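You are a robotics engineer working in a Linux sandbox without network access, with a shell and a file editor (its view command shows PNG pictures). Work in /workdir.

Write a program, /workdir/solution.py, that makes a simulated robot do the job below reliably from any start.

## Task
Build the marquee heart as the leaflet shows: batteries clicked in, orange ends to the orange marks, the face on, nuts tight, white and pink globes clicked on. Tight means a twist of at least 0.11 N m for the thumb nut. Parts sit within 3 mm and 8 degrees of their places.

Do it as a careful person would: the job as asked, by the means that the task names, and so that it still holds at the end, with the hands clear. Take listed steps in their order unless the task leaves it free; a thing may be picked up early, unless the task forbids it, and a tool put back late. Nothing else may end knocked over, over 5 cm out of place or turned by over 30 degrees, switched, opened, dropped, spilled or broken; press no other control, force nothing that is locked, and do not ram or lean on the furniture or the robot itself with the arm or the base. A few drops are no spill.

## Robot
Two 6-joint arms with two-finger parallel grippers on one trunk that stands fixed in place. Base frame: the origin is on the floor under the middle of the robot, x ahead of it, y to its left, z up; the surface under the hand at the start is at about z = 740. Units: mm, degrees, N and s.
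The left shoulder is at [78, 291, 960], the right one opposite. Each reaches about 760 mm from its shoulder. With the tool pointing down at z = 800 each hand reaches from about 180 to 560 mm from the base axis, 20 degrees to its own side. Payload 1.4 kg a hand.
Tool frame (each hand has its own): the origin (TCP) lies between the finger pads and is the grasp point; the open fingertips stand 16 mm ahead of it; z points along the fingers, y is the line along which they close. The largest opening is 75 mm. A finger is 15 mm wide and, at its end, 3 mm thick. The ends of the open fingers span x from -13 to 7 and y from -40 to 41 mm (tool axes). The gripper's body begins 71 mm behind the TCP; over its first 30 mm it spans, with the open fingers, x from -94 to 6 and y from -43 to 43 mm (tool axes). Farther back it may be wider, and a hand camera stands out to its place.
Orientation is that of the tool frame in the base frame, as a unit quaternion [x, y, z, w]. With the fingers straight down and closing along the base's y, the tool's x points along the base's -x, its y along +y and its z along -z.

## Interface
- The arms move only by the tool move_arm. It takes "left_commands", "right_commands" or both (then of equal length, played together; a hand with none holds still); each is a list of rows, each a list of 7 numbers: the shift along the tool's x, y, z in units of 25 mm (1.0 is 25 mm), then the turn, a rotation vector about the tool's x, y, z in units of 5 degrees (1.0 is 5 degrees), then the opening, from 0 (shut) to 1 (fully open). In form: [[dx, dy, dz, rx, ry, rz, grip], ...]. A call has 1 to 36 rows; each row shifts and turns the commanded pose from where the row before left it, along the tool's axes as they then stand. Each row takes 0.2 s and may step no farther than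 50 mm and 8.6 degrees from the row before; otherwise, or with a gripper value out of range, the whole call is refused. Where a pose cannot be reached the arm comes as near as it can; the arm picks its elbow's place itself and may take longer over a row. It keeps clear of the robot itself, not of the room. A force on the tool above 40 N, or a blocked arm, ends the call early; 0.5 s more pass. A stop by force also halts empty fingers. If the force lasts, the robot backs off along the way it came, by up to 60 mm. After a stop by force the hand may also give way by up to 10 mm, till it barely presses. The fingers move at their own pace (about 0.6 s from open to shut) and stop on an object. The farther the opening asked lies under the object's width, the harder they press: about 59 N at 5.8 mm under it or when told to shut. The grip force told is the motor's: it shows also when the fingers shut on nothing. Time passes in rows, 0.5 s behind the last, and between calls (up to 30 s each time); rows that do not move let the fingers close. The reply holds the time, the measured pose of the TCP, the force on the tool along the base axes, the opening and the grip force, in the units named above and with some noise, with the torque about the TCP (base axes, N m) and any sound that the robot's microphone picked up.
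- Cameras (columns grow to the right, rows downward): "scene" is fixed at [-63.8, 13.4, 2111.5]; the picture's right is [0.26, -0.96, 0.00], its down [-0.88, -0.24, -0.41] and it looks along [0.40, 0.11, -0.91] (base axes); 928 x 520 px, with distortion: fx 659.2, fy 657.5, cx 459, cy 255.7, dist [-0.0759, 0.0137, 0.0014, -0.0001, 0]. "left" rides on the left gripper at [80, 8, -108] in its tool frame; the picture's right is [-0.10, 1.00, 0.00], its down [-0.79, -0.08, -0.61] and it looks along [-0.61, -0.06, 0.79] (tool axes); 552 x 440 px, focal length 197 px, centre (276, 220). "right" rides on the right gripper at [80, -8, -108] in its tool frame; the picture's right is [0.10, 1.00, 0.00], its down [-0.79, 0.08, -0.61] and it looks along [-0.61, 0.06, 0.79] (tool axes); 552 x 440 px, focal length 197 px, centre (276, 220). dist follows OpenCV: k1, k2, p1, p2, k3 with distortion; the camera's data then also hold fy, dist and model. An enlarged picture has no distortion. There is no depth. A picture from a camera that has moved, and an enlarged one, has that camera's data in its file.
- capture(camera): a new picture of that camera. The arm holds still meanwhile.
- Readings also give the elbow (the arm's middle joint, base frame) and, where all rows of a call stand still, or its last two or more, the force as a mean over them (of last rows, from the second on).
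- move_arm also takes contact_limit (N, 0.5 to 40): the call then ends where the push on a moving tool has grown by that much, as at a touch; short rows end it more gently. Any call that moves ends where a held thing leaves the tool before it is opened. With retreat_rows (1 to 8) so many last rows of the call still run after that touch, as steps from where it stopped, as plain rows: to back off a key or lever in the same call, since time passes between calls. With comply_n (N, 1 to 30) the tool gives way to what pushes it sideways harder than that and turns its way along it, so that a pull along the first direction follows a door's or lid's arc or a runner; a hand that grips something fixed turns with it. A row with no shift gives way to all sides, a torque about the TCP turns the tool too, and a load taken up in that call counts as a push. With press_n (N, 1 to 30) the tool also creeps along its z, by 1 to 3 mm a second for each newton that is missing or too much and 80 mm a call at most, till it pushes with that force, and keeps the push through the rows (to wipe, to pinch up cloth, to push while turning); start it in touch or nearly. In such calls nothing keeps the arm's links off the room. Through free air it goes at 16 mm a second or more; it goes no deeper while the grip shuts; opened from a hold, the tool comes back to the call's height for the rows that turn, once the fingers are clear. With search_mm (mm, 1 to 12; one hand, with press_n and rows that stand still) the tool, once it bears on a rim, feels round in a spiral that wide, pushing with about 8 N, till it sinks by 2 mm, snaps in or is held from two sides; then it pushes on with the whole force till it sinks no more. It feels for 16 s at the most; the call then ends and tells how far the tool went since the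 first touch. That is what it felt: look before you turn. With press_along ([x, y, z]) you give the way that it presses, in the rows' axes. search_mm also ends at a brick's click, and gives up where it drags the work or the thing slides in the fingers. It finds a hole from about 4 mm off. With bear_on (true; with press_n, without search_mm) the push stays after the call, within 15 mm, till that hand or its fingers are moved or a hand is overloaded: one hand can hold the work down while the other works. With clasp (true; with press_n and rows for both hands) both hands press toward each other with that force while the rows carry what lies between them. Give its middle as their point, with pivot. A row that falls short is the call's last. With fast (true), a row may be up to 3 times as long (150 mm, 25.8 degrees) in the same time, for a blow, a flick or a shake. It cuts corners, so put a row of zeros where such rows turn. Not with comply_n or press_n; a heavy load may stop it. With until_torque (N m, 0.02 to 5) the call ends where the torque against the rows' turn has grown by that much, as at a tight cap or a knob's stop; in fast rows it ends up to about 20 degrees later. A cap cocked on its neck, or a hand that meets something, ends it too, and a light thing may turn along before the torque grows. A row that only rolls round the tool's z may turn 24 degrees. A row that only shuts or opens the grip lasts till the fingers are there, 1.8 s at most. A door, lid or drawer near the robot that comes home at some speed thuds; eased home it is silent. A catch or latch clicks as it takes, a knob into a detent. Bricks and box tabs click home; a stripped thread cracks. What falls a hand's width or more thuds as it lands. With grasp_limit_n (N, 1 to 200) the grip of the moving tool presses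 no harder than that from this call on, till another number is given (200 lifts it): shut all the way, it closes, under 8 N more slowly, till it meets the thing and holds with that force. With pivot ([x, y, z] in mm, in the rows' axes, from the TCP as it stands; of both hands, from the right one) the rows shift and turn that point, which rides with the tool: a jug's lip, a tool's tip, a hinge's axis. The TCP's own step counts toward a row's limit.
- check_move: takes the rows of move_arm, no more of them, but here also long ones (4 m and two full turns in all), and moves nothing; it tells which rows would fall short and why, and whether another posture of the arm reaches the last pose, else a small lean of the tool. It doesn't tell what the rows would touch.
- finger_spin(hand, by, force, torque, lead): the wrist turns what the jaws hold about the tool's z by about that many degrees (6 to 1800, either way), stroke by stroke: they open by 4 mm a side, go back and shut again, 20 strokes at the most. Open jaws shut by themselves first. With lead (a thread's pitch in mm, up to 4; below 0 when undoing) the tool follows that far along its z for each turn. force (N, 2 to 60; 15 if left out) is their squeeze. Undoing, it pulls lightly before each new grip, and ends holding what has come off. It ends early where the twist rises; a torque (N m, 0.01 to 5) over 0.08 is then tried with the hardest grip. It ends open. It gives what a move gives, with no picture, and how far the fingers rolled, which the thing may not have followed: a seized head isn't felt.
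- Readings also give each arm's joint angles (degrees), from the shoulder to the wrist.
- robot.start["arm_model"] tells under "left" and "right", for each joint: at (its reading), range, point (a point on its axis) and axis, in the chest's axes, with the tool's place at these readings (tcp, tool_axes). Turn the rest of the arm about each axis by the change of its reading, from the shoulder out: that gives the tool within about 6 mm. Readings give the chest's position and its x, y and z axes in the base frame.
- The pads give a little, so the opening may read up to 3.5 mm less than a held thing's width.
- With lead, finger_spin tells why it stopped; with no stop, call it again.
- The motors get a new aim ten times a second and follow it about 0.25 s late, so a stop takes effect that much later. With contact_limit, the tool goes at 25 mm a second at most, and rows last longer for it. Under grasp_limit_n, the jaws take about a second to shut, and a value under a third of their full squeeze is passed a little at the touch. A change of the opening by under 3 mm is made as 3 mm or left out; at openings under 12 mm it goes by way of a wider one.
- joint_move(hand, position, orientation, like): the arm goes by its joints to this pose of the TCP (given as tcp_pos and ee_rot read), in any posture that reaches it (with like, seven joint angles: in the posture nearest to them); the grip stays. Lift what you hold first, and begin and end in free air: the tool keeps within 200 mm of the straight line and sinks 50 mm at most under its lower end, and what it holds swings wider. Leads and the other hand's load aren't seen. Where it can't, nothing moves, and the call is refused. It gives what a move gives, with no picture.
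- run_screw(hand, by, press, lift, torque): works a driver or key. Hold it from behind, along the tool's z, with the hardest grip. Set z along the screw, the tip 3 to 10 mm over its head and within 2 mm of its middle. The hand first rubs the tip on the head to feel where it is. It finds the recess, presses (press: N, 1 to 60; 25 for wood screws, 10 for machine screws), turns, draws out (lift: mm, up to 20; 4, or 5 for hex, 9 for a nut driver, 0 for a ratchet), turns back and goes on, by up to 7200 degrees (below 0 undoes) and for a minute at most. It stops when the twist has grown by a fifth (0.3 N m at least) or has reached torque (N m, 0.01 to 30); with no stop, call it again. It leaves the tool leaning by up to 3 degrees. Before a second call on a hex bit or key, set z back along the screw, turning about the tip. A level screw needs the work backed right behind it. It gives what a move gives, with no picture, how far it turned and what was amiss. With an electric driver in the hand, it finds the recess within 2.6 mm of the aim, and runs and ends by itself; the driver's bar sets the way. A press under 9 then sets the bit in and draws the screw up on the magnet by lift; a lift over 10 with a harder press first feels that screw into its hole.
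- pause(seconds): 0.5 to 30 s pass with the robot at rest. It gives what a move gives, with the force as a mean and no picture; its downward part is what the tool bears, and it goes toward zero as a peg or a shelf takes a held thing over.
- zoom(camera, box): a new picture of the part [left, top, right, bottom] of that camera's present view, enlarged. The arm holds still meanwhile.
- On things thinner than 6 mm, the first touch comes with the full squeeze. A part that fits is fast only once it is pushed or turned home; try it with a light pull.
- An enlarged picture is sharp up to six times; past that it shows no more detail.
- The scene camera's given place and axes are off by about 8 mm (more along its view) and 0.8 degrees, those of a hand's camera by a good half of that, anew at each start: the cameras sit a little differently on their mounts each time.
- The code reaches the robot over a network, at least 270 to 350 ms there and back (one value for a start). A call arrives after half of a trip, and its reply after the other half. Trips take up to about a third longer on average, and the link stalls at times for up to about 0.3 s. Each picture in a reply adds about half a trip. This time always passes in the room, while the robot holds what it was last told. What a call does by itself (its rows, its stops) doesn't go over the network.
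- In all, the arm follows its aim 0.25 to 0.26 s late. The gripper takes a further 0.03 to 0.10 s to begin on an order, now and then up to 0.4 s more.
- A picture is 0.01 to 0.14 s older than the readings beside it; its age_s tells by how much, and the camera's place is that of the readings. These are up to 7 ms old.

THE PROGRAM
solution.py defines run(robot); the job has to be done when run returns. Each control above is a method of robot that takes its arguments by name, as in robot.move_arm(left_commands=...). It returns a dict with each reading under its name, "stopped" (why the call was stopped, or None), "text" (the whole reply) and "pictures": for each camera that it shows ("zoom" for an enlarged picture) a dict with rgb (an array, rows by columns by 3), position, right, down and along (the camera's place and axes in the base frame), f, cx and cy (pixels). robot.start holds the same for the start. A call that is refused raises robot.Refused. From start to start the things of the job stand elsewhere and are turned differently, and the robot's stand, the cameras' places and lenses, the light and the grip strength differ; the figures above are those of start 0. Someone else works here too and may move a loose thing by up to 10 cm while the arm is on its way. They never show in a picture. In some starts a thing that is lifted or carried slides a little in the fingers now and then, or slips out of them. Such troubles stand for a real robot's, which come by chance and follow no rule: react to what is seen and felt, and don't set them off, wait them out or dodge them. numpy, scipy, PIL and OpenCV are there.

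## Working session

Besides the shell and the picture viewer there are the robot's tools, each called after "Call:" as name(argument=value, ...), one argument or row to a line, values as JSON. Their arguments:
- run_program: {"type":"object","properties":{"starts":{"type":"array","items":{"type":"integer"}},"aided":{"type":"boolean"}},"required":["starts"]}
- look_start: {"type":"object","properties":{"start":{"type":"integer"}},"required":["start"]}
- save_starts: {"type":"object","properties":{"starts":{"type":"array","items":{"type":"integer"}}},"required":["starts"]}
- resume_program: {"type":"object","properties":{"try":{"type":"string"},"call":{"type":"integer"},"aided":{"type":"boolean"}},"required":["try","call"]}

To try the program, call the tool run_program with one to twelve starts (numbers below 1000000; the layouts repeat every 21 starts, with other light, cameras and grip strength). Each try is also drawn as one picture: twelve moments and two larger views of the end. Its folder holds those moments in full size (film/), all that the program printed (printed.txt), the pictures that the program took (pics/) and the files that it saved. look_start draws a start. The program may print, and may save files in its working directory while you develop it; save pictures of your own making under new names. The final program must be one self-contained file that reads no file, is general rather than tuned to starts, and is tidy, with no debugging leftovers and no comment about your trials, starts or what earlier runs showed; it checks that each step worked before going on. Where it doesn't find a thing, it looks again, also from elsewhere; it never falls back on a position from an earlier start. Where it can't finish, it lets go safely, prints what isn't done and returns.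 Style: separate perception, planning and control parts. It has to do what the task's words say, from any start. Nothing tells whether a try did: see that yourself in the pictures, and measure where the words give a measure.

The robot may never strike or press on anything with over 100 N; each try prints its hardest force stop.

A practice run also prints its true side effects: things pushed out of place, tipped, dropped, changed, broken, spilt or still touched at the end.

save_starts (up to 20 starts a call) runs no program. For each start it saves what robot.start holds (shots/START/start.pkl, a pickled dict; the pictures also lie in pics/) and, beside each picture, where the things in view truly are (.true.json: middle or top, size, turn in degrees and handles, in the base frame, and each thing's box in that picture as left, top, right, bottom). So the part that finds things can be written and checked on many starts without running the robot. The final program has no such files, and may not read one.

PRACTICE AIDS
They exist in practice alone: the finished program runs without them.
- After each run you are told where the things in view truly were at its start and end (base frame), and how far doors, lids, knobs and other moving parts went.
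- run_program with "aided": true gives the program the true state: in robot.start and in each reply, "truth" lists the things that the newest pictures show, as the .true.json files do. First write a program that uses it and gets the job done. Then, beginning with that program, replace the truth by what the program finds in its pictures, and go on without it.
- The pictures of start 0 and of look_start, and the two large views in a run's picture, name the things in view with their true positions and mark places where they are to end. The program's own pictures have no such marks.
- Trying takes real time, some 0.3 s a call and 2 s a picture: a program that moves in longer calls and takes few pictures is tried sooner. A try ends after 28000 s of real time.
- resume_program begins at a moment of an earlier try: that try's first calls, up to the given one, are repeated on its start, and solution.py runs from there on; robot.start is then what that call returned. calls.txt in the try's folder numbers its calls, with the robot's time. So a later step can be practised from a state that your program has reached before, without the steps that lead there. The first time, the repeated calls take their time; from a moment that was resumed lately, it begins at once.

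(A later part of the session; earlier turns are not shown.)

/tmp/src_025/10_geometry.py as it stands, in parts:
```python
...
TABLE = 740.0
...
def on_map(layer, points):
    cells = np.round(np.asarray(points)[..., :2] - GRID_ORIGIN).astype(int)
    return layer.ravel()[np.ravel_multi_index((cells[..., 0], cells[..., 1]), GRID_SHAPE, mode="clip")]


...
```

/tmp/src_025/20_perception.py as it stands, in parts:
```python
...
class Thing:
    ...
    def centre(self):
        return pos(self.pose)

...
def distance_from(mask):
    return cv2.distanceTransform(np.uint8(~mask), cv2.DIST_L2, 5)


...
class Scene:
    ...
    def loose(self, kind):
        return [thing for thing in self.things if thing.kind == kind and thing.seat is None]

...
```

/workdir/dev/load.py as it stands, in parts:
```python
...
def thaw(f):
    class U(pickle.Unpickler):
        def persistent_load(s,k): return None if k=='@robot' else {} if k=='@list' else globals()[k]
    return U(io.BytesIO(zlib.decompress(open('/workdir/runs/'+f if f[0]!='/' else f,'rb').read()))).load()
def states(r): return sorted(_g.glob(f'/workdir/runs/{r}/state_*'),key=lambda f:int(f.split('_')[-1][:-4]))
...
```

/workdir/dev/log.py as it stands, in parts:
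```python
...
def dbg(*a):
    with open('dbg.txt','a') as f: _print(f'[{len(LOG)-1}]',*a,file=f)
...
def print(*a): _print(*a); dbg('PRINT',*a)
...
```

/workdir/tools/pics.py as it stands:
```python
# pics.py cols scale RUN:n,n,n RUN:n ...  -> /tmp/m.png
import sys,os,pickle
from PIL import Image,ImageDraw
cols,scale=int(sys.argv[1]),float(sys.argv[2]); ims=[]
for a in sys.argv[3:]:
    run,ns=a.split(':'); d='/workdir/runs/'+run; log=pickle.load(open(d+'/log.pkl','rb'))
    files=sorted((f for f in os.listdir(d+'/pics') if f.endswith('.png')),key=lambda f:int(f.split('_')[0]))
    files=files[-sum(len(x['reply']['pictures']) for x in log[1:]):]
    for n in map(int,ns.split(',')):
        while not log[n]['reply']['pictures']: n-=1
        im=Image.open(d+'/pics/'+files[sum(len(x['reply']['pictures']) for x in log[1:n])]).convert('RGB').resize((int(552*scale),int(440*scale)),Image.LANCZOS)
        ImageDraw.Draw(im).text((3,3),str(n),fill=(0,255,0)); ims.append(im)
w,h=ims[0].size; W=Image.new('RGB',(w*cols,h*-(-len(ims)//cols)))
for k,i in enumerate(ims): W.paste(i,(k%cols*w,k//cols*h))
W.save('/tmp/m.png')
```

```bash
cd /workdir && python - <<'P'
import pickle
L=pickle.load(open('runs/025_start529/log.pkl','rb'))
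for n,e in enumerate(L[:135]):
    T=e['reply'].get('truth')
    if T and e['reply']['pictures']:
        w=[t['centre'] for t in T if 'globe' in t['name'] and t['centre'][1]<-90 and t['centre'][0]<345]
        if w and n>30: print(n,e['name'],w)
P
```

```text
31 capture [[265.0, -119.0, 760.0], [254.0, -194.0, 760.0], [333.0, -98.0, 759.0], [329.0, -184.0, 756.0], [256.0, -290.0, 752.0]]
33 zoom [[265.0, -119.0, 760.0], [254.0, -194.0, 760.0], [333.0, -98.0, 759.0], [329.0, -184.0, 756.0], [256.0, -290.0, 752.0]]
34 capture [[265.0, -119.0, 760.0], [254.0, -194.0, 760.0], [333.0, -98.0, 759.0], [329.0, -184.0, 756.0], [256.0, -290.0, 752.0]]
36 zoom [[265.0, -119.0, 760.0], [254.0, -194.0, 760.0], [333.0, -98.0, 759.0], [329.0, -184.0, 756.0], [256.0, -290.0, 752.0]]
37 capture [[265.0, -119.0, 760.0], [254.0, -194.0, 760.0], [333.0, -98.0, 759.0], [329.0, -184.0, 756.0], [256.0, -290.0, 752.0]]
39 zoom [[265.0, -119.0, 760.0], [254.0, -194.0, 760.0], [333.0, -98.0, 759.0], [329.0, -184.0, 756.0], [256.0, -290.0, 752.0]]
40 capture [[265.0, -119.0, 760.0], [254.0, -194.0, 760.0], [333.0, -98.0, 759.0], [329.0, -184.0, 756.0], [256.0, -290.0, 752.0]]
42 zoom [[265.0, -119.0, 760.0], [254.0, -194.0, 760.0], [333.0, -98.0, 759.0], [329.0, -184.0, 756.0], [256.0, -290.0, 752.0]]
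44 zoom [[265.0, -119.0, 760.0], [254.0, -194.0, 760.0], [333.0, -98.0, 759.0], [329.0, -184.0, 756.0], [256.0, -290.0, 752.0]]
46 zoom [[265.0, -119.0, 760.0], [254.0, -194.0, 760.0], [333.0, -98.0, 759.0], [329.0, -184.0, 756.0], [256.0, -290.0, 752.0]]
48 zoom [[265.0, -119.0, 760.0], [254.0, -194.0, 760.0], [333.0, -98.0, 759.0], [329.0, -184.0, 756.0], [256.0, -290.0, 752.0]]
50 zoom [[265.0, -119.0, 760.0], [254.0, -194.0, 760.0], [333.0, -98.0, 759.0], [329.0, -184.0, 756.0], [256.0, -290.0, 752.0]]
52 zoom [[265.0, -119.0, 760.0], [254.0, -194.0, 760.0], [333.0, -98.0, 759.0], [329.0, -184.0, 756.0], [256.0, -290.0, 752.0]]
54 zoom [[265.0, -119.0, 760.0], [254.0, -194.0, 760.0], [333.0, -98.0, 759.0], [329.0, -184.0, 756.0], [256.0, -290.0, 752.0]]
56 zoom [[265.0, -119.0, 760.0], [254.0, -194.0, 760.0], [333.0, -98.0, 759.0], [329.0, -184.0, 756.0], [256.0, -290.0, 752.0]]
59 zoom [[265.0, -119.0, 760.0], [254.0, -194.0, 760.0], [333.0, -98.0, 759.0], [329.0, -184.0, 756.0], [256.0, -290.0, 752.0]]
61 zoom [[265.0, -119.0, 760.0], [254.0, -194.0, 760.0], [333.0, -98.0, 759.0], [329.0, -184.0, 756.0], [256.0, -290.0, 752.0]]
63 zoom [[265.0, -119.0, 760.0], [254.0, -194.0, 760.0], [333.0, -98.0, 759.0], [329.0, -184.0, 756.0], [256.0, -290.0, 752.0]]
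65 zoom [[265.0, -119.0, 760.0], [254.0, -194.0, 760.0], [333.0, -98.0, 759.0], [329.0, -184.0, 756.0], [256.0, -290.0, 752.0]]
68 zoom [[265.0, -119.0, 760.0], [254.0, -194.0, 760.0], [333.0, -98.0, 759.0], [329.0, -184.0, 756.0], [256.0, -290.0, 752.0]]
70 zoom [[265.0, -119.0, 760.0], [254.0, -194.0, 760.0], [333.0, -98.0, 759.0], [329.0, -184.0, 756.0], [256.0, -290.0, 752.0]]
72 zoom [[265.0, -119.0, 760.0], [254.0, -194.0, 760.0], [333.0, -98.0, 759.0], [329.0, -184.0, 756.0], [256.0, -290.0, 752.0]]
75 zoom [[265.0, -119.0, 760.0], [254.0, -194.0, 760.0], [333.0, -98.0, 759.0], [329.0, -184.0, 756.0], [256.0, -290.0, 752.0]]
77 zoom [[265.0, -119.0, 760.0], [254.0, -194.0, 760.0], [333.0, -98.0, 759.0], [329.0, -184.0, 756.0], [256.0, -290.0, 752.0]]
79 zoom [[265.0, -119.0, 760.0], [254.0, -194.0, 760.0], [333.0, -98.0, 759.0], [329.0, -184.0, 756.0], [256.0, -290.0, 752.0]]
82 zoom [[265.0, -119.0, 760.0], [254.0, -194.0, 760.0], [333.0, -98.0, 759.0], [329.0, -184.0, 756.0], [256.0, -290.0, 752.0]]
84 zoom [[265.0, -119.0, 760.0], [254.0, -194.0, 760.0], [333.0, -98.0, 759.0], [329.0, -184.0, 756.0], [256.0, -290.0, 752.0]]
86 zoom [[265.0, -119.0, 760.0], [254.0, -194.0, 760.0], [333.0, -98.0, 759.0], [329.0, -184.0, 756.0], [256.0, -290.0, 752.0]]
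93 zoom [[270.0, -115.0, 759.0], [239.0, -471.0, 11.0], [332.0, -95.0, 758.0], [329.0, -184.0, 755.0], [256.0, -290.0, 752.0]]
95 zoom [[270.0, -115.0, 759.0], [239.0, -471.0, 11.0], [332.0, -95.0, 758.0], [329.0, -184.0, 755.0], [256.0, -290.0, 752.0]]
96 zoom [[270.0, -115.0, 759.0], [239.0, -471.0, 11.0], [332.0, -95.0, 758.0], [329.0, -184.0, 755.0], [256.0, -290.0, 752.0]]
106 zoom [[270.0, -115.0, 759.0], [239.0, -471.0, 11.0], [332.0, -95.0, 758.0], [329.0, -184.0, 755.0], [256.0, -290.0, 752.0]]
107 zoom [[270.0, -115.0, 759.0], [239.0, -471.0, 11.0], [332.0, -95.0, 758.0], [329.0, -184.0, 755.0], [256.0, -290.0, 752.0]]
109 zoom [[270.0, -115.0, 759.0], [239.0, -471.0, 11.0], [332.0, -95.0, 758.0], [329.0, -184.0, 755.0], [256.0, -290.0, 752.0]]
111 zoom [[270.0, -115.0, 759.0], [239.0, -471.0, 11.0], [332.0, -95.0, 758.0], [329.0, -184.0, 755.0], [256.0, -290.0, 752.0]]
116 zoom [[270.0, -115.0, 759.0], [239.0, -471.0, 11.0], [332.0, -95.0, 758.0], [329.0, -183.0, 755.0], [256.0, -290.0, 752.0]]
118 zoom [[270.0, -115.0, 759.0], [239.0, -471.0, 11.0], [332.0, -95.0, 758.0], [329.0, -183.0, 755.0], [256.0, -290.0, 752.0]]
119 zoom [[270.0, -115.0, 759.0], [239.0, -471.0, 11.0], [332.0, -95.0, 758.0], [329.0, -183.0, 755.0], [256.0, -290.0, 752.0]]
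128 zoom [[270.0, -115.0, 759.0], [239.0, -471.0, 11.0], [332.0, -95.0, 758.0], [329.0, -183.0, 755.0], [256.0, -290.0, 752.0]]
129 zoom [[270.0, -115.0, 759.0], [239.0, -471.0, 11.0], [332.0, -95.0, 758.0], [329.0, -183.0, 755.0], [256.0, -290.0, 752.0]]
131 capture [[270.0, -115.0, 759.0], [239.0, -471.0, 11.0], [332.0, -95.0, 758.0], [329.0, -183.0, 755.0], [256.0, -290.0, 752.0]]
133 zoom [[270.0, -115.0, 759.0], [239.0, -471.0, 11.0], [332.0, -95.0, 758.0], [329.0, -183.0, 755.0], [256.0, -290.0, 752.0]]
```

```bash
cd /workdir && python - <<'P'
import pickle
L=pickle.load(open('runs/025_start529/log.pkl','rb'))
a=L[86]['reply']['truth']; b=L[93]['reply']['truth']
print(len(a),len(b))
for T in (L[0]['reply']['truth'],a,b):
    print([(t['name'][:12],*map(int,t['centre']),t.get('tilt'),t.get('yaw')) for t in T]); print()
for n in range(86,94): print(n,L[n]['reply']['text'][-300:].replace('\n',' | '))
P
ls runs/025_start529/film; python tools/pics.py 2 1 025_start529:36,39,40,37
```

```text
16 16
[('heart back b', 468, 185, 758, 0, 96.0), ('red heart fa', 385, 504, 749, 0, -51.0), ('white globe', 265, -119, 760, 91, -95.0), ('pink globe', 370, 23, 752, 75, 179.0), ('white globe', 318, 183, 752, 75, -73.0), ('pink globe', 550, -155, 752, 75, -19.0), ('white globe', 254, -194, 760, 91, 79.0), ('pink globe', 514, -244, 752, 91, 38.0), ('white globe', 261, 138, 752, 91, -118.0), ('pink globe', 333, -98, 759, 78, -177.0), ('white globe', 329, -184, 756, 90, 43.0), ('pink globe', 402, -129, 760, 91, -154.0), ('white globe', 575, -3, 752, 91, -51.0), ('pink globe', 256, -290, 752, 91, -71.0), ('battery', 286, 19, 755, 10, 0.0), ('battery', 286, -25, 755, 10, 0.0)]

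[('heart back b', 468, 185, 758, 0, 96.0), ('red heart fa', 385, 504, 749, 0, -51.0), ('white globe', 265, -119, 760, 91, -95.0), ('pink globe', 370, 23, 752, 75, 179.0), ('white globe', 318, 183, 752, 75, -73.0), ('pink globe', 550, -155, 752, 75, -19.0), ('white globe', 254, -194, 760, 91, 79.0), ('pink globe', 514, -244, 752, 91, 38.0), ('white globe', 261, 138, 752, 91, -118.0), ('pink globe', 333, -98, 759, 78, -177.0), ('white globe', 329, -184, 756, 90, 43.0), ('pink globe', 402, -129, 760, 91, -154.0), ('white globe', 575, -3, 752, 91, -51.0), ('pink globe', 256, -290, 752, 91, -71.0), ('battery', 286, 19, 755, 10, 0.0), ('battery', 286, -25, 755, 10, 0.0)]

[('heart back b', 468, 185, 758, 0, 96.0), ('red heart fa', 385, 504, 749, 0, -51.0), ('white globe', 270, -115, 759, 73, 34.0), ('pink globe', 370, 23, 752, 75, 179.0), ('white globe', 318, 183, 752, 75, -73.0), ('pink globe', 550, -155, 752, 75, -19.0), ('white globe', 239, -471, 11, 73, -71.0), ('pink globe', 514, -244, 752, 91, 38.0), ('white globe', 261, 138, 752, 91, -118.0), ('pink globe', 332, -95, 758, 79, 130.0), ('white globe', 329, -184, 755, 90, 41.0), ('pink globe', 400, -126, 760, 91, 119.0), ('white globe', 575, -3, 752, 91, -51.0), ('pink globe', 256, -290, 752, 91, -71.0), ('battery', 288, 18, 797, 10, 1.0), ('battery', 286, -24, 755, 10, 0.0)]

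86 4.58 times; it has an f, cx and cy of its own
87 rip_width: 75.1 | right_grasp_force: 0.2 | right_joint angles: [-25.4, -15.9, 0.0, 108.6, 75.4, 89.8, -0.1] | right_elbow: [13.1, -278.1, 1214.0] | left joints allow a turn about the tool's z of: [170.0, -70.0] | chest position: [0.1, 0.1, 959.9] | chest axes: [[1.0, 0.0, 0.0], [0.0, 1.0, 0.0], [0.0, 0.0, 1.0]]
88 rip_width: 75.1 | right_grasp_force: 0.1 | right_joint angles: [-25.4, -15.9, 0.0, 108.6, 75.4, 89.8, -0.1] | right_elbow: [13.1, -278.1, 1214.0] | left joints allow a turn about the tool's z of: [170.0, -70.0] | chest position: [0.1, 0.1, 959.9] | chest axes: [[1.0, 0.0, 0.0], [0.0, 1.0, 0.0], [0.0, 0.0, 1.0]]
89 rip_width: 75.1 | right_grasp_force: 0.1 | right_joint angles: [-25.4, -15.9, 0.0, 108.6, 75.4, 89.8, -0.1] | right_elbow: [13.1, -278.1, 1214.0] | left joints allow a turn about the tool's z of: [170.0, -70.0] | chest position: [0.1, 0.1, 959.9] | chest axes: [[1.0, 0.0, 0.0], [0.0, 1.0, 0.0], [0.0, 0.0, 1.0]]
90 rip_width: 75.1 | right_grasp_force: 0.2 | right_joint angles: [-25.4, -15.9, 0.0, 108.7, 75.4, 89.8, -0.1] | right_elbow: [13.1, -277.2, 1214.1] | left joints allow a turn about the tool's z of: [170.0, -70.0] | chest position: [0.1, 0.1, 959.9] | chest axes: [[1.0, 0.0, 0.0], [0.0, 1.0, 0.0], [0.0, 0.0, 1.0]]
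91 5.1 | right_grasp_force: 0.0 | right_joint angles: [-25.4, -15.9, 0.0, 108.7, 75.4, 89.8, -0.1] | right_elbow: [13.1, -277.2, 1214.1] | left joints allow a turn about the tool's z of: [170.0, -70.0] | chest position: [0.1, 0.1, 959.9] | chest axes: [[1.0, 0.0, 0.0], [0.0, 1.0, 0.0], [0.0, 0.0, 1.0]] | heard: thud
92 5.1 | right_grasp_force: 0.1 | right_joint angles: [-25.4, -15.9, 0.0, 108.7, 75.4, 89.8, -0.1] | right_elbow: [13.1, -277.2, 1214.1] | left joints allow a turn about the tool's z of: [170.0, -70.0] | chest position: [0.1, 0.1, 959.9] | chest axes: [[1.0, 0.0, 0.0], [0.0, 1.0, 0.0], [0.0, 0.0, 1.0]] | heard: thud
93 4.23 times; it has an f, cx and cy of its own
00_0s.png
01_134s.png
02_292s.png
03_702s.png
04_1077s.png
05_1649s.png
06_2254s.png
07_3239s.png
08_3784s.png
09_4658s.png
10_5436s.png
11_6414s.png
```

View /tmp/m.png

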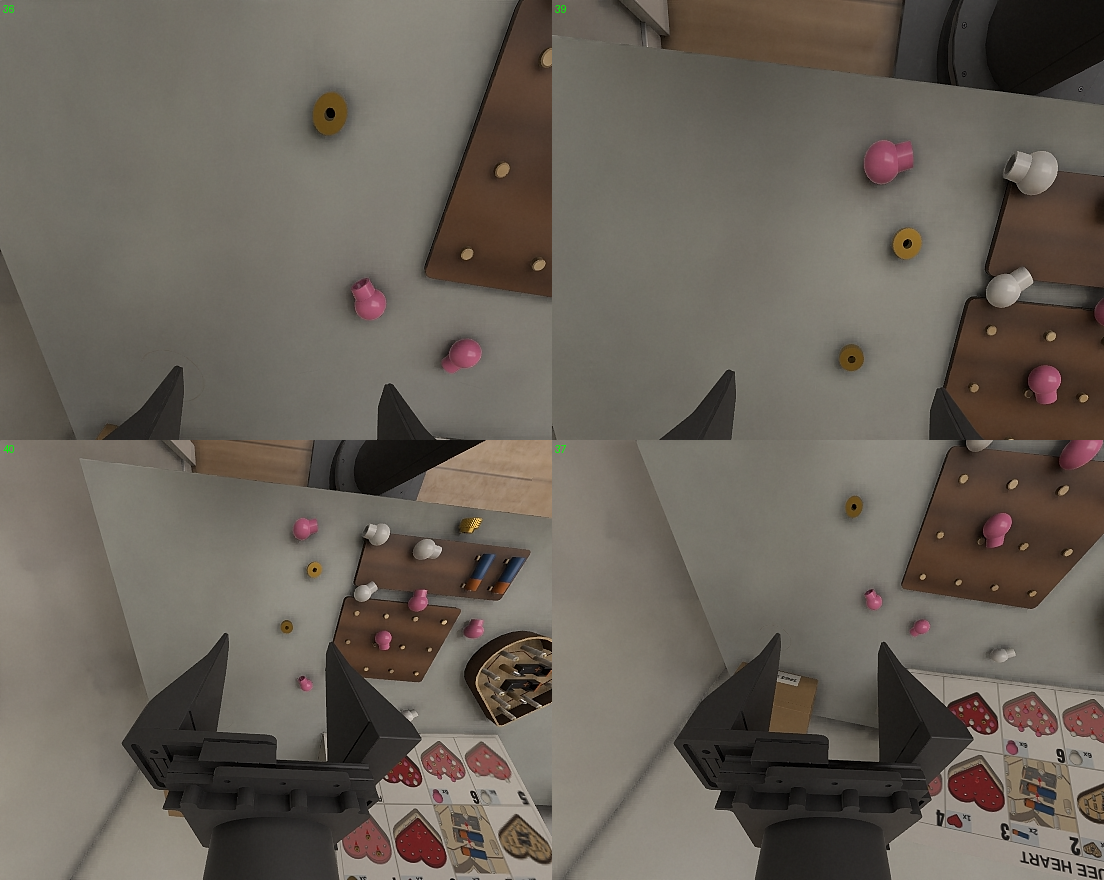

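```bash
cd /workdir && cat > tools/rolls.py <<'P'
# globes that moved without being in the hand
import pickle,sys,glob,re,numpy as np
for d in sorted(sum((glob.glob(f'/workdir/runs/{b}_*') for b in sys.argv[1:]),[])):
    L=pickle.load(open(d+'/log.pkl','rb')); s=int(d.split('start')[1])
    steps=[(int(l.split('call')[1].split()[0]),l.split('=====')[1].split('call')[0].strip()) for l in open(d+'/dbg.txt') if '=====' in l]
    prev=None; out=[]
    for n,e in enumerate(L):
        T=e['reply'].get('truth')
        if not(T and e['reply']['pictures']): continue
        G=np.array([t['centre'] for t in T if 'globe' in t['name']])
        if len(G)!=12: continue
        if prev is not None:
            tcp=np.array([x['reply'][h+'_tcp_pos'] for x in L[max(pn-1,0):n+1] for h in('left','right') if h+'_tcp_pos' in x['reply']]+[[0,0,0]])
            for a,b in zip(prev,G):
                m=np.linalg.norm(a-b)
                if m>8 and np.linalg.norm(tcp-a,axis=1).min()>38 and a[2]<770:
                    st=[x for c,x in steps if c<n][-1:] 
                    out.append(f"[{n} {st[0] if st else 'prep'}] {a.astype(int).tolist()}>{b.astype(int).tolist()} d{np.linalg.norm(tcp-a,axis=1).min():.0f}")
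        prev,pn=G,n
    if out: print(s,f'L{s%21}',' '.join(out)[:420])
P
python tools/rolls.py 021 023 024 025
```

```text
210 L0 [374 nut 2] [470, 33, 752]>[372, -60, 752] d145 [374 nut 2] [404, -76, 760]>[427, -127, 751] d130 [374 nut 2] [396, 126, 752]>[286, 239, 48] d138 [374 nut 2] [330, -107, 752]>[119, -220, 13] d147 [374 nut 2] [359, -216, 752]>[397, -269, 754] d248 [374 nut 2] [356, -269, 752]>[351, -388, 752] d299 [376 nut 2] [286, 239, 48]>[337, 255, 11] d376 [376 nut 2] [351, -388, 752]>[349, -408, 752] d284 [414 nut 2] [496, -184, 
223 L13 [303 nut 2] [360, -71, 760]>[341, -17, 759] d102
224 L14 [92 battery 1] [352, -245, 760]>[323, -369, 752] d212
227 L17 [358 nut 2] [468, -83, 764]>[468, -110, 764] d220 [358 nut 2] [460, -247, 760]>[451, -334, 754] d293 [358 nut 2] [448, -344, 752]>[452, -361, 752] d370 [358 nut 2] [481, -123, 760]>[487, -154, 760] d215 [358 nut 2] [383, 114, 752]>[366, 81, 752] d93
315 L0 [864 nut 2] [335, 189, 752]>[507, 766, 11] d192 [864 nut 2] [396, 126, 752]>[379, 104, 752] d172 [864 nut 2] [377, 256, 752]>[603, 306, 751] d146 [870 nut 2] [603, 306, 751]>[608, 290, 752] d114 [1034 nut 2] [615, 290, 752]>[626, 290, 752] d114 [1040 nut 2] [626, 290, 752]>[583, 301, 751] d123
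322 L7 [866 white globe 5] [392, 265, 756]>[321, 321, 752] d46
330 L15 [89 battery 1] [277, -230, 760]>[263, -226, 759] d191
333 L18 [148 nut 1] [346, -131, 760]>[345, -80, 762] d86 [420 nut 2] [558, -17, 752]>[566, -32, 752] d86
432 L12 [1302 pink globe 6] [389, -117, 764]>[383, -60, 759] d57
433 L13 [90 battery 1] [363, -72, 760]>[381, -70, 754] d135
434 L14 [88 battery 1] [352, -245, 760]>[291, -356, 751] d211
438 L18 [622 white globe 2] [571, 193, 752]>[558, 118, 752] d57
529 L4 [93 battery 1] [254, -194, 760]>[239, -471, 11] d203 [701 white globe 2] [575, -3, 752]>[556, -75, 751] d88
```

```bash
cd /workdir && cat > /tmp/t16.py <<'P'
exec(open('/workdir/dev/load.py').read())
import glob
R=sorted((d.split('/')[-1] for b in('021','023','024','025') for d in glob.glob(f'/workdir/runs/{b}_*')),key=lambda r:(int(r.split('start')[1])%21,r))
for r in R:
    try: j=thaw(states(r)[0])
    except Exception as e: print(r,'ERR',e); continue
    S=j.scene; inside=distance_from(S.level==0)-distance_from(S.level>0)
    bx=S.loose('battery')[0].centre
    out=[]
    for g in S.parts:
        if g.kind=='battery': continue
        d=on_map(inside,g.centre); low=np.concatenate(g.solids)[:,2].min()-TABLE
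        if -8<d<22 and low>3: out.append(f"{g.kind[0]}{g.centre.round().astype(int).tolist()} e{d:.0f}{' B' if abs(g.centre[0]-bx[0])<45 else ''}")
    print(f"L{int(r.split('start')[1])%21}",r[-3:],f'front {S.front}',' | '.join(out))
P
timeout 550 python /tmp/t16.py
```

```text
L0 210 front 315 p[513, -34, 761] e21
L0 315 front 316 p[414, -76, 759] e21 B
L0 420 front 317 
L0 525 front 316 
L1 211 front 249 p[354, -272, 759] e9 B
L1 421 front 251 p[355, -270, 759] e9 B
L1 526 front 251 p[356, -271, 759] e10 B
L2 212 front 224 w[279, -133, 761] e17 B
L2 422 front 226 w[280, -133, 761] e17 B
L2 527 front 226 w[280, -133, 761] e17 B
L3 213 front 302 
L3 318 front 302 w[424, -72, 756] e-4 B
L3 423 front 302 
L3 528 front 302 w[424, -72, 758] e-4 B
L4 319 front 208 w[327, -187, 757] e-7 | w[261, -124, 762] e16 B | w[250, -191, 762] e5 B | p[333, -99, 760] e-1
L4 529 front 207 w[260, -124, 763] e15 B | w[248, -192, 763] e3 B | p[332, -99, 760] e-2
L5 215 front 250 
L5 425 front 250 
021_start216 ERR list index out of range
L6 321 front 214 w[351, -1, 761] e14
L7 217 front 268 n[319, -241, 759] e12 B | w[544, -230, 759] e4 | p[375, -215, 761] e7 B
L7 322 front 268 n[319, -241, 758] e12 B | w[544, -230, 759] e4 | p[374, -215, 759] e7 B
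L7 532 front 269 n[319, -241, 758] e13 B | w[544, -230, 759] e5 | p[375, -215, 760] e6 B
L8 428 front 265 n[359, -220, 757] e19 B | w[370, -331, 760] e8 B | p[314, -237, 760] e12 B | p[316, -312, 760] e14 B
L9 219 front 258 p[339, -139, 759] e-6 B
L9 429 front 258 p[339, -139, 760] e-7 B
L10 430 front 299 
L10 535 front 298 
L11 221 front 258 
L11 326 front 258 
L12 432 front 299 w[449, -208, 759] e20 | w[563, -106, 759] e20 | p[581, -170, 760] e2 | p[362, -241, 759] e14 B
L13 223 front 255 p[393, -110, 759] e9 | p[357, -73, 759] e12 B
L13 433 front 255 p[392, -110, 762] e9 | p[356, -73, 761] e12 B
L14 224 front 259 p[391, -116, 759] e2 | p[356, -247, 760] e6 B
L14 434 front 260 p[390, -116, 759] e2 | p[356, -247, 759] e6 B
L15 330 front 210 w[393, -240, 760] e21 | p[274, -232, 756] e-6 B
L15 540 front 210 p[274, -232, 757] e-6 B
L16 331 front 211 w[288, -108, 763] e-7 B | w[351, -226, 761] e13 | p[459, -57, 759] e1 | p[486, -238, 759] e8
L16 541 front 211 w[351, -225, 762] e12 | p[459, -58, 759] e2 | p[486, -238, 759] e8
L17 227 front 304 p[453, -247, 760] e11
L17 332 front 303 p[453, -247, 760] e11
L17 542 front 304 p[454, -247, 759] e11
L18 333 front 260 p[385, -209, 759] e-4 B
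L18 438 front 259 p[385, -209, 758] e-5 B
L18 543 front 261 p[386, -210, 758] e-4 B
L19 334 front 264 
L19 544 front 264 
L20 335 front 216 p[483, -46, 760] e11
```

```bash
cd /workdir && sed -n 88,94p runs/025_start529/calls.txt | cut -c1-150; cat > solution.py <<'P'
def show(robot,tag):
    T=robot.capture(camera='right')['truth']
    print(tag,[(*map(int,t['centre']),int(t['yaw'])) for t in T if t['centre'][1]<22 and t['centre'][0]<410])
def run(robot):
    show(robot,'before')
    robot.pause(seconds=3); show(robot,'pause')
    r=robot.move_arm(left_commands=[[0]*7]*2,grasp_limit_n=5); print(r['time'],r['left_grip_width'],r.get('heard')); show(robot,'soft')
    r=robot.move_arm(left_commands=[[0]*7]*2,grasp_limit_n=45); print(r['time'],r['left_grip_width'],r['left_grasp_force'],r.get('heard')); show(robot,'hard')
    r=robot.move_arm(left_commands=[[0,0,-.3,0,0,0,0]]*6); print(r.get('heard')); show(robot,'up')
P
```

```text
88 208.2 s move_arm
89 209.5 s move_arm
90 210.8 s move_arm
91 212.6 s move_arm
92 214.8 s move_arm
93 215.2 s zoom
94 220.9 s move_arm
```

Call:
resume_program(
  try="025_start529",
  call=90,
  aided=true,
)

```text
start 529: the program ran to its end; ended at 223 s after 9 calls; force stops 0; side effects: heart cell is still touched; picture: runs/026_start529/film.png
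truly, at the start (base frame, mm): heart back box middle [468.0, 185.0, 758.0], turned 96.0 degrees; red heart face middle [385.0, 504.0, 749.0], turned -51.0 degrees; white globe middle [265.0, -119.0, 760.0], turned -95.0 degrees; pink globe middle [370.0, 23.0, 752.0], turned 179.0 degrees; white globe middle [318.0, 183.0, 752.0], turned -73.0 degrees; pink globe middle [550.0, -155.0, 752.0], turned -19.0 degrees; white globe middle [254.0, -194.0, 760.0], turned 79.0 degrees; pink globe middle [514.0, -244.0, 752.0], turned 38.0 degrees; white globe middle [261.0, 138.0, 752.0], turned -118.0 degrees; pink globe middle [333.0, -98.0, 759.0], turned -177.0 degrees; white globe middle [329.0, -184.0, 756.0], turned 43.0 degrees; pink globe middle [402.0, -129.0, 760.0], turned -154.0 degrees; white globe middle [575.0, -3.0, 752.0], turned -51.0 degrees; pink globe middle [256.0, -290.0, 752.0], turned -71.0 degrees; battery middle [286.0, 19.0, 755.0], turned 0.0 degrees; battery middle [286.0, -25.0, 755.0], turned 0.0 degrees
truly, at the end (base frame, mm): heart back box middle [468.0, 185.0, 758.0], turned 96.0 degrees; red heart face middle [385.0, 504.0, 749.0], turned -51.0 degrees; white globe middle [269.0, -120.0, 760.0], turned -9.0 degrees; pink globe middle [370.0, 23.0, 752.0], turned 179.0 degrees; white globe middle [318.0, 183.0, 752.0], turned -73.0 degrees; pink globe middle [550.0, -155.0, 752.0], turned -19.0 degrees; white globe middle [257.0, -194.0, 760.0], turned -7.0 degrees; pink globe middle [514.0, -244.0, 752.0], turned 38.0 degrees; white globe middle [261.0, 138.0, 752.0], turned -118.0 degrees; pink globe middle [333.0, -98.0, 759.0], turned -177.0 degrees; white globe middle [329.0, -184.0, 756.0], turned 42.0 degrees; pink globe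 middle [400.0, -126.0, 760.0], turned 119.0 degrees; white globe middle [575.0, -3.0, 752.0], turned -51.0 degrees; pink globe middle [256.0, -290.0, 752.0], turned -71.0 degrees; battery middle [282.0, 23.0, 799.0], turned 1.0 degrees; battery middle [286.0, -25.0, 755.0], turned 0.0 degrees
before [(265, -119, 760, -95), (254, -194, 760, 79), (333, -98, 759, -177), (329, -184, 756, 43), (402, -129, 760, -154), (256, -290, 752, -71), (286, 19, 755, 0), (286, -25, 755, 0)]
pause [(265, -119, 760, -95), (254, -194, 760, 79), (333, -98, 759, -177), (329, -184, 756, 43), (402, -129, 760, -154), (256, -290, 752, -71), (286, 19, 755, 0), (286, -25, 755, 0)]
218.2 13.3 None
soft [(269, -120, 760, -9), (257, -194, 760, -7), (333, -98, 759, -177), (329, -184, 756, 42), (400, -126, 760, 119), (256, -290, 752, -71), (286, 19, 755, 2), (286, -25, 755, 0)]
219.9 12.5 57.9 None
hard [(269, -120, 760, -9), (257, -194, 760, -7), (333, -98, 759, -177), (329, -184, 756, 42), (400, -126, 760, 119), (256, -290, 752, -71), (286, 19, 755, 2), (286, -25, 755, 0)]
None
up [(269, -120, 760, -9), (257, -194, 760, -7), (333, -98, 759, -177), (329, -184, 756, 42), (400, -126, 760, 119), (256, -290, 752, -71), (286, -25, 755, 0)]
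```

```bash
cd /workdir; for s in 527 540 541 544; do echo "== $s"; grep -n -B9 -A3 "FAILED it isn't on its seat" runs/025_start$s/dbg.txt | cut -d: -f2- | sed 's/^[0-9]*-//' | grep -v PRINT | cut -c1-140; done
```

```text
== 527
[161] hold [-2.1  1.  11.7] ax [-0.02 -0.01 -1.  ] q1.00 n136 true [326.0, 190.0, 789.0] tilt 0 yaw -173.0
[164] hold [-2.3  1.  11.9] ax [-0.02 -0.01 -1.  ] q1.00 n135 true [502.0, 164.0, 802.0] tilt 0 yaw 37.0
[165] measure heart [-0.1   0.73 -0.63 -0.28 -0.11  0.28] q0.90 n262
[166] offset [ 0.7 -0.1 12.9]
[167] offset [1.  0.1 4.9]
[168] push [ 0.  0. -3.  0.  0.  0.] off [0.9 0.6 0. ] F [1.2 0.4 3.1] M [ 0.04  0.02 -0.02] w 19.9
[168] offset [0.9 0.6 4.9]
[169] fingers 27.96 -> 27.9 0.1
[171] measure heart [-0.27 -1.91 -0.52 -0.13 -0.21 -0.35] q0.89 n277
[172] FAILED it isn't on its seat < take_back inspect screw_nut_on persist do _do2 build run run
 it isn't on its seat
[172] plan nut L pick [514.3 160.1 791.1] ax [ 0.08  0.1  -0.99] place [514.4 160.  791.1] ax [ 0.07  0.11 -0.99] last
[174] refresh nut False [515.1 161.2 780.7] ax [0. 0. 1.] q0.99 0 true [499.0, 179.0, 780.0] tilt 90 yaw 12.0
-
[215] hold [-0.4  0.9 11.6] ax [ 0.01  0.   -1.  ] q0.92 n128 true [371.0, 324.0, 788.0] tilt 1 yaw -146.0
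[218] hold [-0.5  0.9 11.6] ax [ 0.01 -0.   -1.  ] q1.00 n127 true [504.0, 164.0, 804.0] tilt 6 yaw -11.0
[219] measure heart [ 0.35  1.52 -0.79 -0.03 -0.29  0.18] q0.96 n238
[220] offset [ 0.6  0.1 10.7]
[221] offset [0.6 0.6 4.3]
[222] push [ 0.  0. -3.  0.  0.  0.] off [0.1 0.8 0.1] F [ 1.3 -0.4  4.8] M [-0.04  0.02  0.01] w 19.8
[222] offset [0.1 0.8 4.4]
[223] fingers 27.96 -> 27.7 0.1
[225] measure heart [ 0.34 -0.22 -0.54 -0.08 -0.47  0.08] q0.99 n248
[226] FAILED it isn't on its seat < take_back inspect screw_nut_on persist do _do2 build run run
 it isn't on its seat
[226] plan nut L pick [515.  161.5 791.1] ax [ 0.08  0.11 -0.99] place [515.1 161.4 791.1] ax [ 0.07  0.11 -0.99] last
[228] refresh nut True [507.2 169.5 780.1] ax [-0.03  0.02  1.  ] q0.99 1 true [494.0, 169.0, 777.0] tilt 3 yaw -12.0
-
[542] hold [-1.1  1.1  8.1] ax [-0.39 -0.01 -0.92] q0.95 n121 true [499.0, 164.0, 777.0] tilt 0 yaw 67.0
[543] measure heart [-0.45  0.33 -0.61  0.07  0.1   0.01] q1.00 n262
[544] offset [-1.2  0.6 11.3]
[545] offset [ 0.4 -0.1 12. ]
[546] offset [ 0.9 -0.3  7.1]
[547] push [ 0.  0. -3.  0.  0.  0.] off [ 0.8 -0.3 -0.2] F [ 0.3 -0.8  3.1] M [-0.02 -0.03 -0.03] w 19.8
[547] offset [ 0.8 -0.3  7. ]
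[548] fingers 27.96 -> 27.7 0.0
[550] measure heart [ 0.23 -0.38 -0.52 -0.04  0.08 -0.02] q0.99 n261
[551] FAILED it isn't on its seat < take_back inspect screw_nut_on persist do _do2 build run run
 it isn't on its seat
[551] plan nut L pick [444.5 115.6 791.2] ax [ 0.  0. -1.] place [444.5 115.6 791.2] ax [ 0.  0. -1.] last
[553] refresh nut False [444.5 115.6 780.7] ax [0. 0. 1.] q0.99 0 true [499.0, 164.0, 777.0] tilt 0 yaw 67.0
== 540
[168] hold [-0.7 -0.4  7.7] ax [-0.63 -0.   -0.78] q0.96 n55 
[169] measure heart [ 0.3  -0.37  0.1  -0.05 -0.09 -0.04] q0.89 n266
[170] offset [-1.7  2.6 10. ]
[171] offset [-0.2 -0.  10.7]
[172] offset [ 2.4 -4.1  5. ]
[173] push [ 0.  0. -3.  0.  0.  0.] off [ 2.1 -3.8  0.4] F [ 1.7 -0.3  2.3] M [-0.06  0.03 -0.02] w 19.7
[173] offset [ 2.2 -3.9  5.4]
[174] fingers 27.96 -> 27.7 0.0
[176] measure heart [ 0.09  0.35 -0.08 -0.04 -0.12  0.08] q0.89 n290
[177] FAILED it isn't on its seat < take_back inspect screw_nut_on persist do _do2 build run run
 it isn't on its seat
[177] plan nut L pick [335.1 106.  791.2] ax [ 0.  0. -1.] place [335.1 106.  791.2] ax [ 0.  0. -1.] last
[179] refresh nut False [335.1 106.  780.7] ax [0. 0. 1.] q0.96 0 
== 541
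[302] hold [-0.5 -0.  10.7] ax [ 0.37 -0.   -0.93] q1.00 n84 
[305] hold [-0.3 -0.  10.4] ax [ 0.38 -0.01 -0.93] q1.00 n84 
[306] measure heart [ 1.3   0.87 -0.51  0.08 -0.11 -0.19] q1.00 n251
[307] offset [-0.4 -1.  11.2]
[308] offset [-0.3  0.1  4.3]
[309] push [ 0.  0. -3.  0.  0.  0.] off [-0.7 -0.3 -0. ] F [-2.2 -1.4  2.6] M [0.05 0.01 0.  ] w 19.8
[309] offset [-0.8 -0.3  4.3]
[310] fingers 27.96 -> 27.7 0.1
[312] measure heart [ 0.53 -2.71  0.47  0.12 -0.24  0.29] q1.00 n271
[313] FAILED it isn't on its seat < take_back inspect screw_nut_on persist do _do2 build run run
 it isn't on its seat
[313] plan nut L pick [387.5  72.9 791.2] ax [ 0.  0. -1.] place [387.5  72.9 791.2] ax [ 0.  0. -1.] last
[316] refresh nut True [379.2  84.  779.8] ax [-0.41 -0.91  0.  ] q0.51 1 
== 544
[475] hold [0.1 0.5 7.6] ax [-0.02  0.01 -1.  ] q1.00 n132 
[476] measure heart [-0.24  0.64 -0.77  0.09 -0.1  -0.04] q0.98 n249
[477] offset [-2.2  1.3 10.3]
[478] offset [-1.1  0.1 11.7]
[479] offset [-2.6  0.7  4.3]
[480] push [ 0.  0. -3.  0.  0.  0.] off [-2.5  0.7  0.2] F [ 0.7 -0.5  3.1] M [ 0.   -0.04  0.02] w 20.0
[480] offset [-2.6  0.7  4.6]
[481] fingers 27.96 -> 28.1 0.1
[483] measure heart [ 0.06 -0.8  -0.25 -0.06 -0.12 -0.02] q0.98 n258
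[484] FAILED it isn't on its seat < take_back inspect screw_nut_on persist do _do2 build run run
 it isn't on its seat
[484] plan nut L pick [461.6 229.1 791.2] ax [ 0.  0. -1.] place [461.6 229.1 791.2] ax [ 0.  0. -1.] last
[486] refresh nut True [469.9 241.5 780.7] ax [ 0.68  0.73 -0.01] q1.00 1 
```

```bash
cd /workdir && for b in 021 023 024 025; do echo $b $(cat runs/${b}_*/printed.txt | grep -c "^nut.*isn't on its s"); done; cat tools/nutseat.py; python tools/nutseat.py 024 025 | cut -c1-190; diff /tmp/src_024/50_job.py src/50_job.py | grep -n -i -A12 "rub" | head -50
```

```text
021 1
023 2
024 5
025 7
import glob,re,sys,numpy as np
num=lambda s:np.array(re.findall(r'-?\d+\.?\d*',s),float)
for d in sorted(sum((glob.glob(f'/workdir/runs/{b}_*') for b in sys.argv[1:]),[])):
    L=open(d+'/dbg.txt').read().split('\n'); step=''; out=[]; gl=[]
    for i,l in enumerate(L):
        if '=====' in l: step=l.split('=====')[1].split('call')[0].strip()
        if ' offset ' in l and 'push' in L[i-1]:
            o=num(l.split('offset')[1])
            if 'nut' in step and 'fingers' in L[i+1]:
                res=[x for x in L[i+1:i+6] if 'inspect' in x or 'FAILED' in x]
                m=[x for x in L[i-12:i] if 'measure heart' in x][-1]
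                out.append(f"{o[0]:.0f},{o[1]:.0f},{o[2]:.1f}(z{num(m.split('heart')[1])[2]:.1f})"+('X' if any('FAILED' in x for x in res) else f">{num(res[0].split('inspect')[1])[2]:.1f}"))
            if 'globe' in step: gl.append(o[2])
    print(d[-3:],*out,'| globes',np.round(np.percentile(gl,[10,50,90]),1) if gl else '')
420 -1,-0,3.3(z-1.9)X 1,2,2.7(z-1.0)X -1,-0,3.8(z-2.0)>3.6 -1,-0,3.4(z-1.4)>4.4 -1,1,4.0(z-1.6)>4.9 | globes [0.2 1.  2.9]
421 -2,1,2.5(z-0.9)>4.2 -1,-1,5.3(z-0.5)>5.5 -1,1,4.7(z-0.3)>4.8 | globes [-0.   0.8  1.2]
422 0,1,4.4(z-0.5)>4.0 -0,1,3.5(z-0.5)>1.5 1,-1,1.7(z-0.3)X -1,0,3.4(z-0.7)>-4.9 | globes [0.1 0.8 1.1]
423 0,0,4.0(z-0.3)>4.3 4,3,2.2(z0.6)X 0,-0,3.0(z0.1)>4.7 -0,0,3.2(z-0.3)X 1,-0,4.5(z-0.1)>4.9 | globes [-0.   0.7  1. ]
425 -0,-1,2.7(z-0.4)>3.6 0,-0,3.7(z-1.2)>4.2 1,-0,2.9(z-1.4)>4.0 | globes [-0.1  1.1  1.8]
428 -0,0,4.5(z-0.0)>4.3 -1,-0,3.8(z-0.2)>4.0 -0,-0,4.6(z-0.3)>1.5 | globes [-0.2  0.5  1.5]
429 -0,-1,3.7(z-1.0)>4.1 0,1,3.4(z-0.9)>4.2 1,0,4.2(z0.0)>3.8 | globes [0.  0.8 1.8]
430 | globes 
432 -2,1,5.0(z0.2)>5.6 0,1,4.1(z-0.8)>4.1 0,0,4.2(z-1.0)>4.4 | globes [-0.1  0.8  1.5]
433 1,0,4.5(z-0.5)>4.4 -0,-0,2.9(z-0.7)>4.1 -1,-1,3.9(z-0.1)>4.6 | globes [0.2 0.8 1.3]
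434 1,-0,6.5(z-0.7)>4.7 -1,-0,3.8(z-1.0)>4.2 1,-1,3.3(z-0.7)>4.2 | globes [-0.1  0.5  0.9]
438 0,0,3.8(z0.3)>4.2 -0,-1,3.5(z-0.2)>4.1 -0,-2,5.2(z-0.5)>5.2 | globes [0.4 0.9 1.5]
525 -2,0,6.1(z-0.6)>5.3 -1,0,4.8(z-1.4)>4.3 0,-0,2.1(z-1.2)>3.7 | globes [-0.1  0.6  1.9]
526 -0,-1,3.9(z-1.3)>5.2 -1,-0,7.2(z-0.8)>4.5 -1,0,2.8(z-1.3)>4.4 | globes [0.  0.6 1.2]
527 1,1,4.9(z-0.6)X 0,1,4.4(z-0.8)X -0,0,4.5(z-0.8)>4.4 -1,-0,3.5(z-0.6)>3.7 1,-0,7.0(z-0.6)X -0,0,4.2(z-0.6)>3.5 | globes [0.2 0.6 1. ]
528 0,0,5.2(z0.1)>4.7 -2,-0,5.3(z-0.5)>5.5 0,-0,3.9(z-0.4)>4.1 | globes [0.4 0.6 1.2]
529 -1,0,5.1(z-0.6)>4.4 0,0,4.1(z-0.1)>4.5 1,0,4.7(z-0.5)>4.6 | globes [0.1 0.3 0.9]
532 -0,-0,5.0(z-0.7)>4.4 1,0,4.7(z-0.6)>4.2 -0,1,3.7(z2.7)>5.0 | globes [0.3 0.9 1.4]
535 0,-0,4.3(z-0.3)>3.6 -1,-1,3.8(z-0.5)>4.0 2,1,7.1(z-0.8)X -0,1,4.3(z-0.5)>4.7 | globes [0.1 0.8 1.4]
540 2,-4,5.4(z0.1)X -0,0,5.1(z-0.6)>3.8 -0,-0,5.5(z-0.3)>4.9 -1,-1,4.3(z-0.8)>5.1 | globes [0.4 0.5 1.3]
541 -0,0,6.0(z-0.8)>5.3 -1,-0,4.3(z-0.5)X 0,0,4.8(z-0.7)>4.0 0,-1,3.6(z-0.8)>3.3 | globes [0.1 1.  1.3]
542 0,-1,4.4(z-1.2)>3.6 -1,0,5.1(z-0.2)>4.1 -0,-1,5.6(z-0.4)>5.7 | globes [0.1 0.7 2. ]
543 -0,1,4.6(z-0.4)>4.5 0,0,3.3(z-0.5)>3.8 0,-0,5.5(z-0.5)>5.6 | globes [0.3 1.5 8.2]
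544 -1,0,4.1(z-0.3)>3.6 -0,-1,3.5(z-0.7)>3.9 -3,1,4.6(z-0.8)X -0,0,4.4(z-1.1)>4.2 | globes [0.1 0.6 1.4]
37:<             rubbing = np.r_[at_height(3 * circle(12), -2), [ORIGIN, 3 * Z]]  # so that the stud is sure to enter
38:<             self.arm.follow(shifted(tool, rubbing), touching=True)
39----
40->             self.offer(planned, step.seat, -HUB_END * Z, 12, 9, 3.1)
41-506,507c509,510
42-<         if length(miss[:2]) > 3.5 or length(miss[3:5]) > 12 * DEG:
43-<             self.take_back(step, "it isn't on its stud")
44----
45->         if length(miss[:2]) > 3.5 or miss[2] < -2.5 or length(miss[3:5]) > 12 * DEG:
46->             self.take_back(step, "it isn't on its stud, hub down")
47-519c522
48-<         friction, twist, times_tight = self.twist(shifted(planned[:5], 22 * Z), point, 0), 0, 0
49----
50->         friction = self.twist(shifted(planned[:5], 22 * Z), point, 0)
```

```bash
cd /workdir && cat > /tmp/t17.py <<'P'
import glob,re,sys,numpy as np
np.set_printoptions(precision=1,suppress=True,linewidth=200)
num=lambda s:np.array(re.findall(r'-?\d+\.?\d*',s),float)
A=[];F=[];E=[]
for d in sorted(sum((glob.glob(f'/workdir/runs/{b}_*') for b in sys.argv[1:]),[])):
    L=open(d+'/dbg.txt').read().split('\n'); step=''
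    for i,l in enumerate(L):
        if '=====' in l:
            if 'nut' in step and 'inspect' in L[i-1]: E.append(num(L[i-1].split('inspect')[1])[:3])
            step=l.split('=====')[1].split('call')[0].strip()
        if ' offset ' in l and 'push' in L[i-1] and 'nut' in step and 'fingers' in L[i+1]:
            o=num(l.split('offset')[1])
            res=[x for x in L[i+1:i+6] if 'inspect' in x or 'FAILED' in x]
            m=num([x for x in L[i-12:i] if 'measure heart' in x][-1].split('heart')[1])[:3]
            h=num([x for x in L[i-12:i] if ' hold ' in x][-1].split('hold')[1])[:6]
            m2=num(L[i+2].split('heart')[1])[:3]
            if any('FAILED' in x for x in res): F.append(np.r_[o,m2,h]); print('X',d[-3:],l.split()[0],o,m2,h)
            else: A.append(np.r_[o,m2,num(res[0].split('inspect')[1])[:3]])
A=np.array(A);E=np.array(E)
print('ok offsets',np.percentile(np.hypot(*A[:,:2].T),[50,90,100]),'box change',np.percentile(np.hypot(*A[:,3:5].T),[50,90,100]))
print('inspect after release',np.percentile(np.hypot(*A[:,6:8].T),[50,75,90,100]),' after tightening',np.percentile(np.hypot(*E[:,:2].T),[50,75,90,100]))
P
python /tmp/t17.py 025; python tools/pics.py 3 0.8 025_start527:164,165,171,218,225,550
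```

```text
X 527 [168] [0.9 0.6 4.9] [-0.3 -1.9 -0.5] [-2.3  1.  11.9 -0.  -0.  -1. ]
X 527 [222] [0.1 0.8 4.4] [ 0.3 -0.2 -0.5] [-0.5  0.9 11.6  0.  -0.  -1. ]
X 527 [547] [ 0.8 -0.3  7. ] [ 0.2 -0.4 -0.5] [-1.1  1.1  8.1 -0.4 -0.  -0.9]
X 535 [519] [1.6 1.2 7.1] [0.9 0.  0.2] [-0.9  0.9  8.  -0.4  0.  -0.9]
X 540 [173] [ 2.2 -3.9  5.4] [ 0.1  0.3 -0.1] [-0.7 -0.4  7.7 -0.6 -0.  -0.8]
X 541 [309] [-0.8 -0.3  4.3] [ 0.5 -2.7  0.5] [-0.3 -0.  10.4  0.4 -0.  -0.9]
X 544 [480] [-2.6  0.7  4.6] [ 0.1 -0.8 -0.2] [ 0.1  0.5  7.6 -0.   0.  -1. ]
ok offsets [0.7 1.4 2.2] box change [0.9 1.4 3.8]
inspect after release [0.5 0.6 0.7 0.8]  after tightening [0.2 0.3 0.4 0.5]
```

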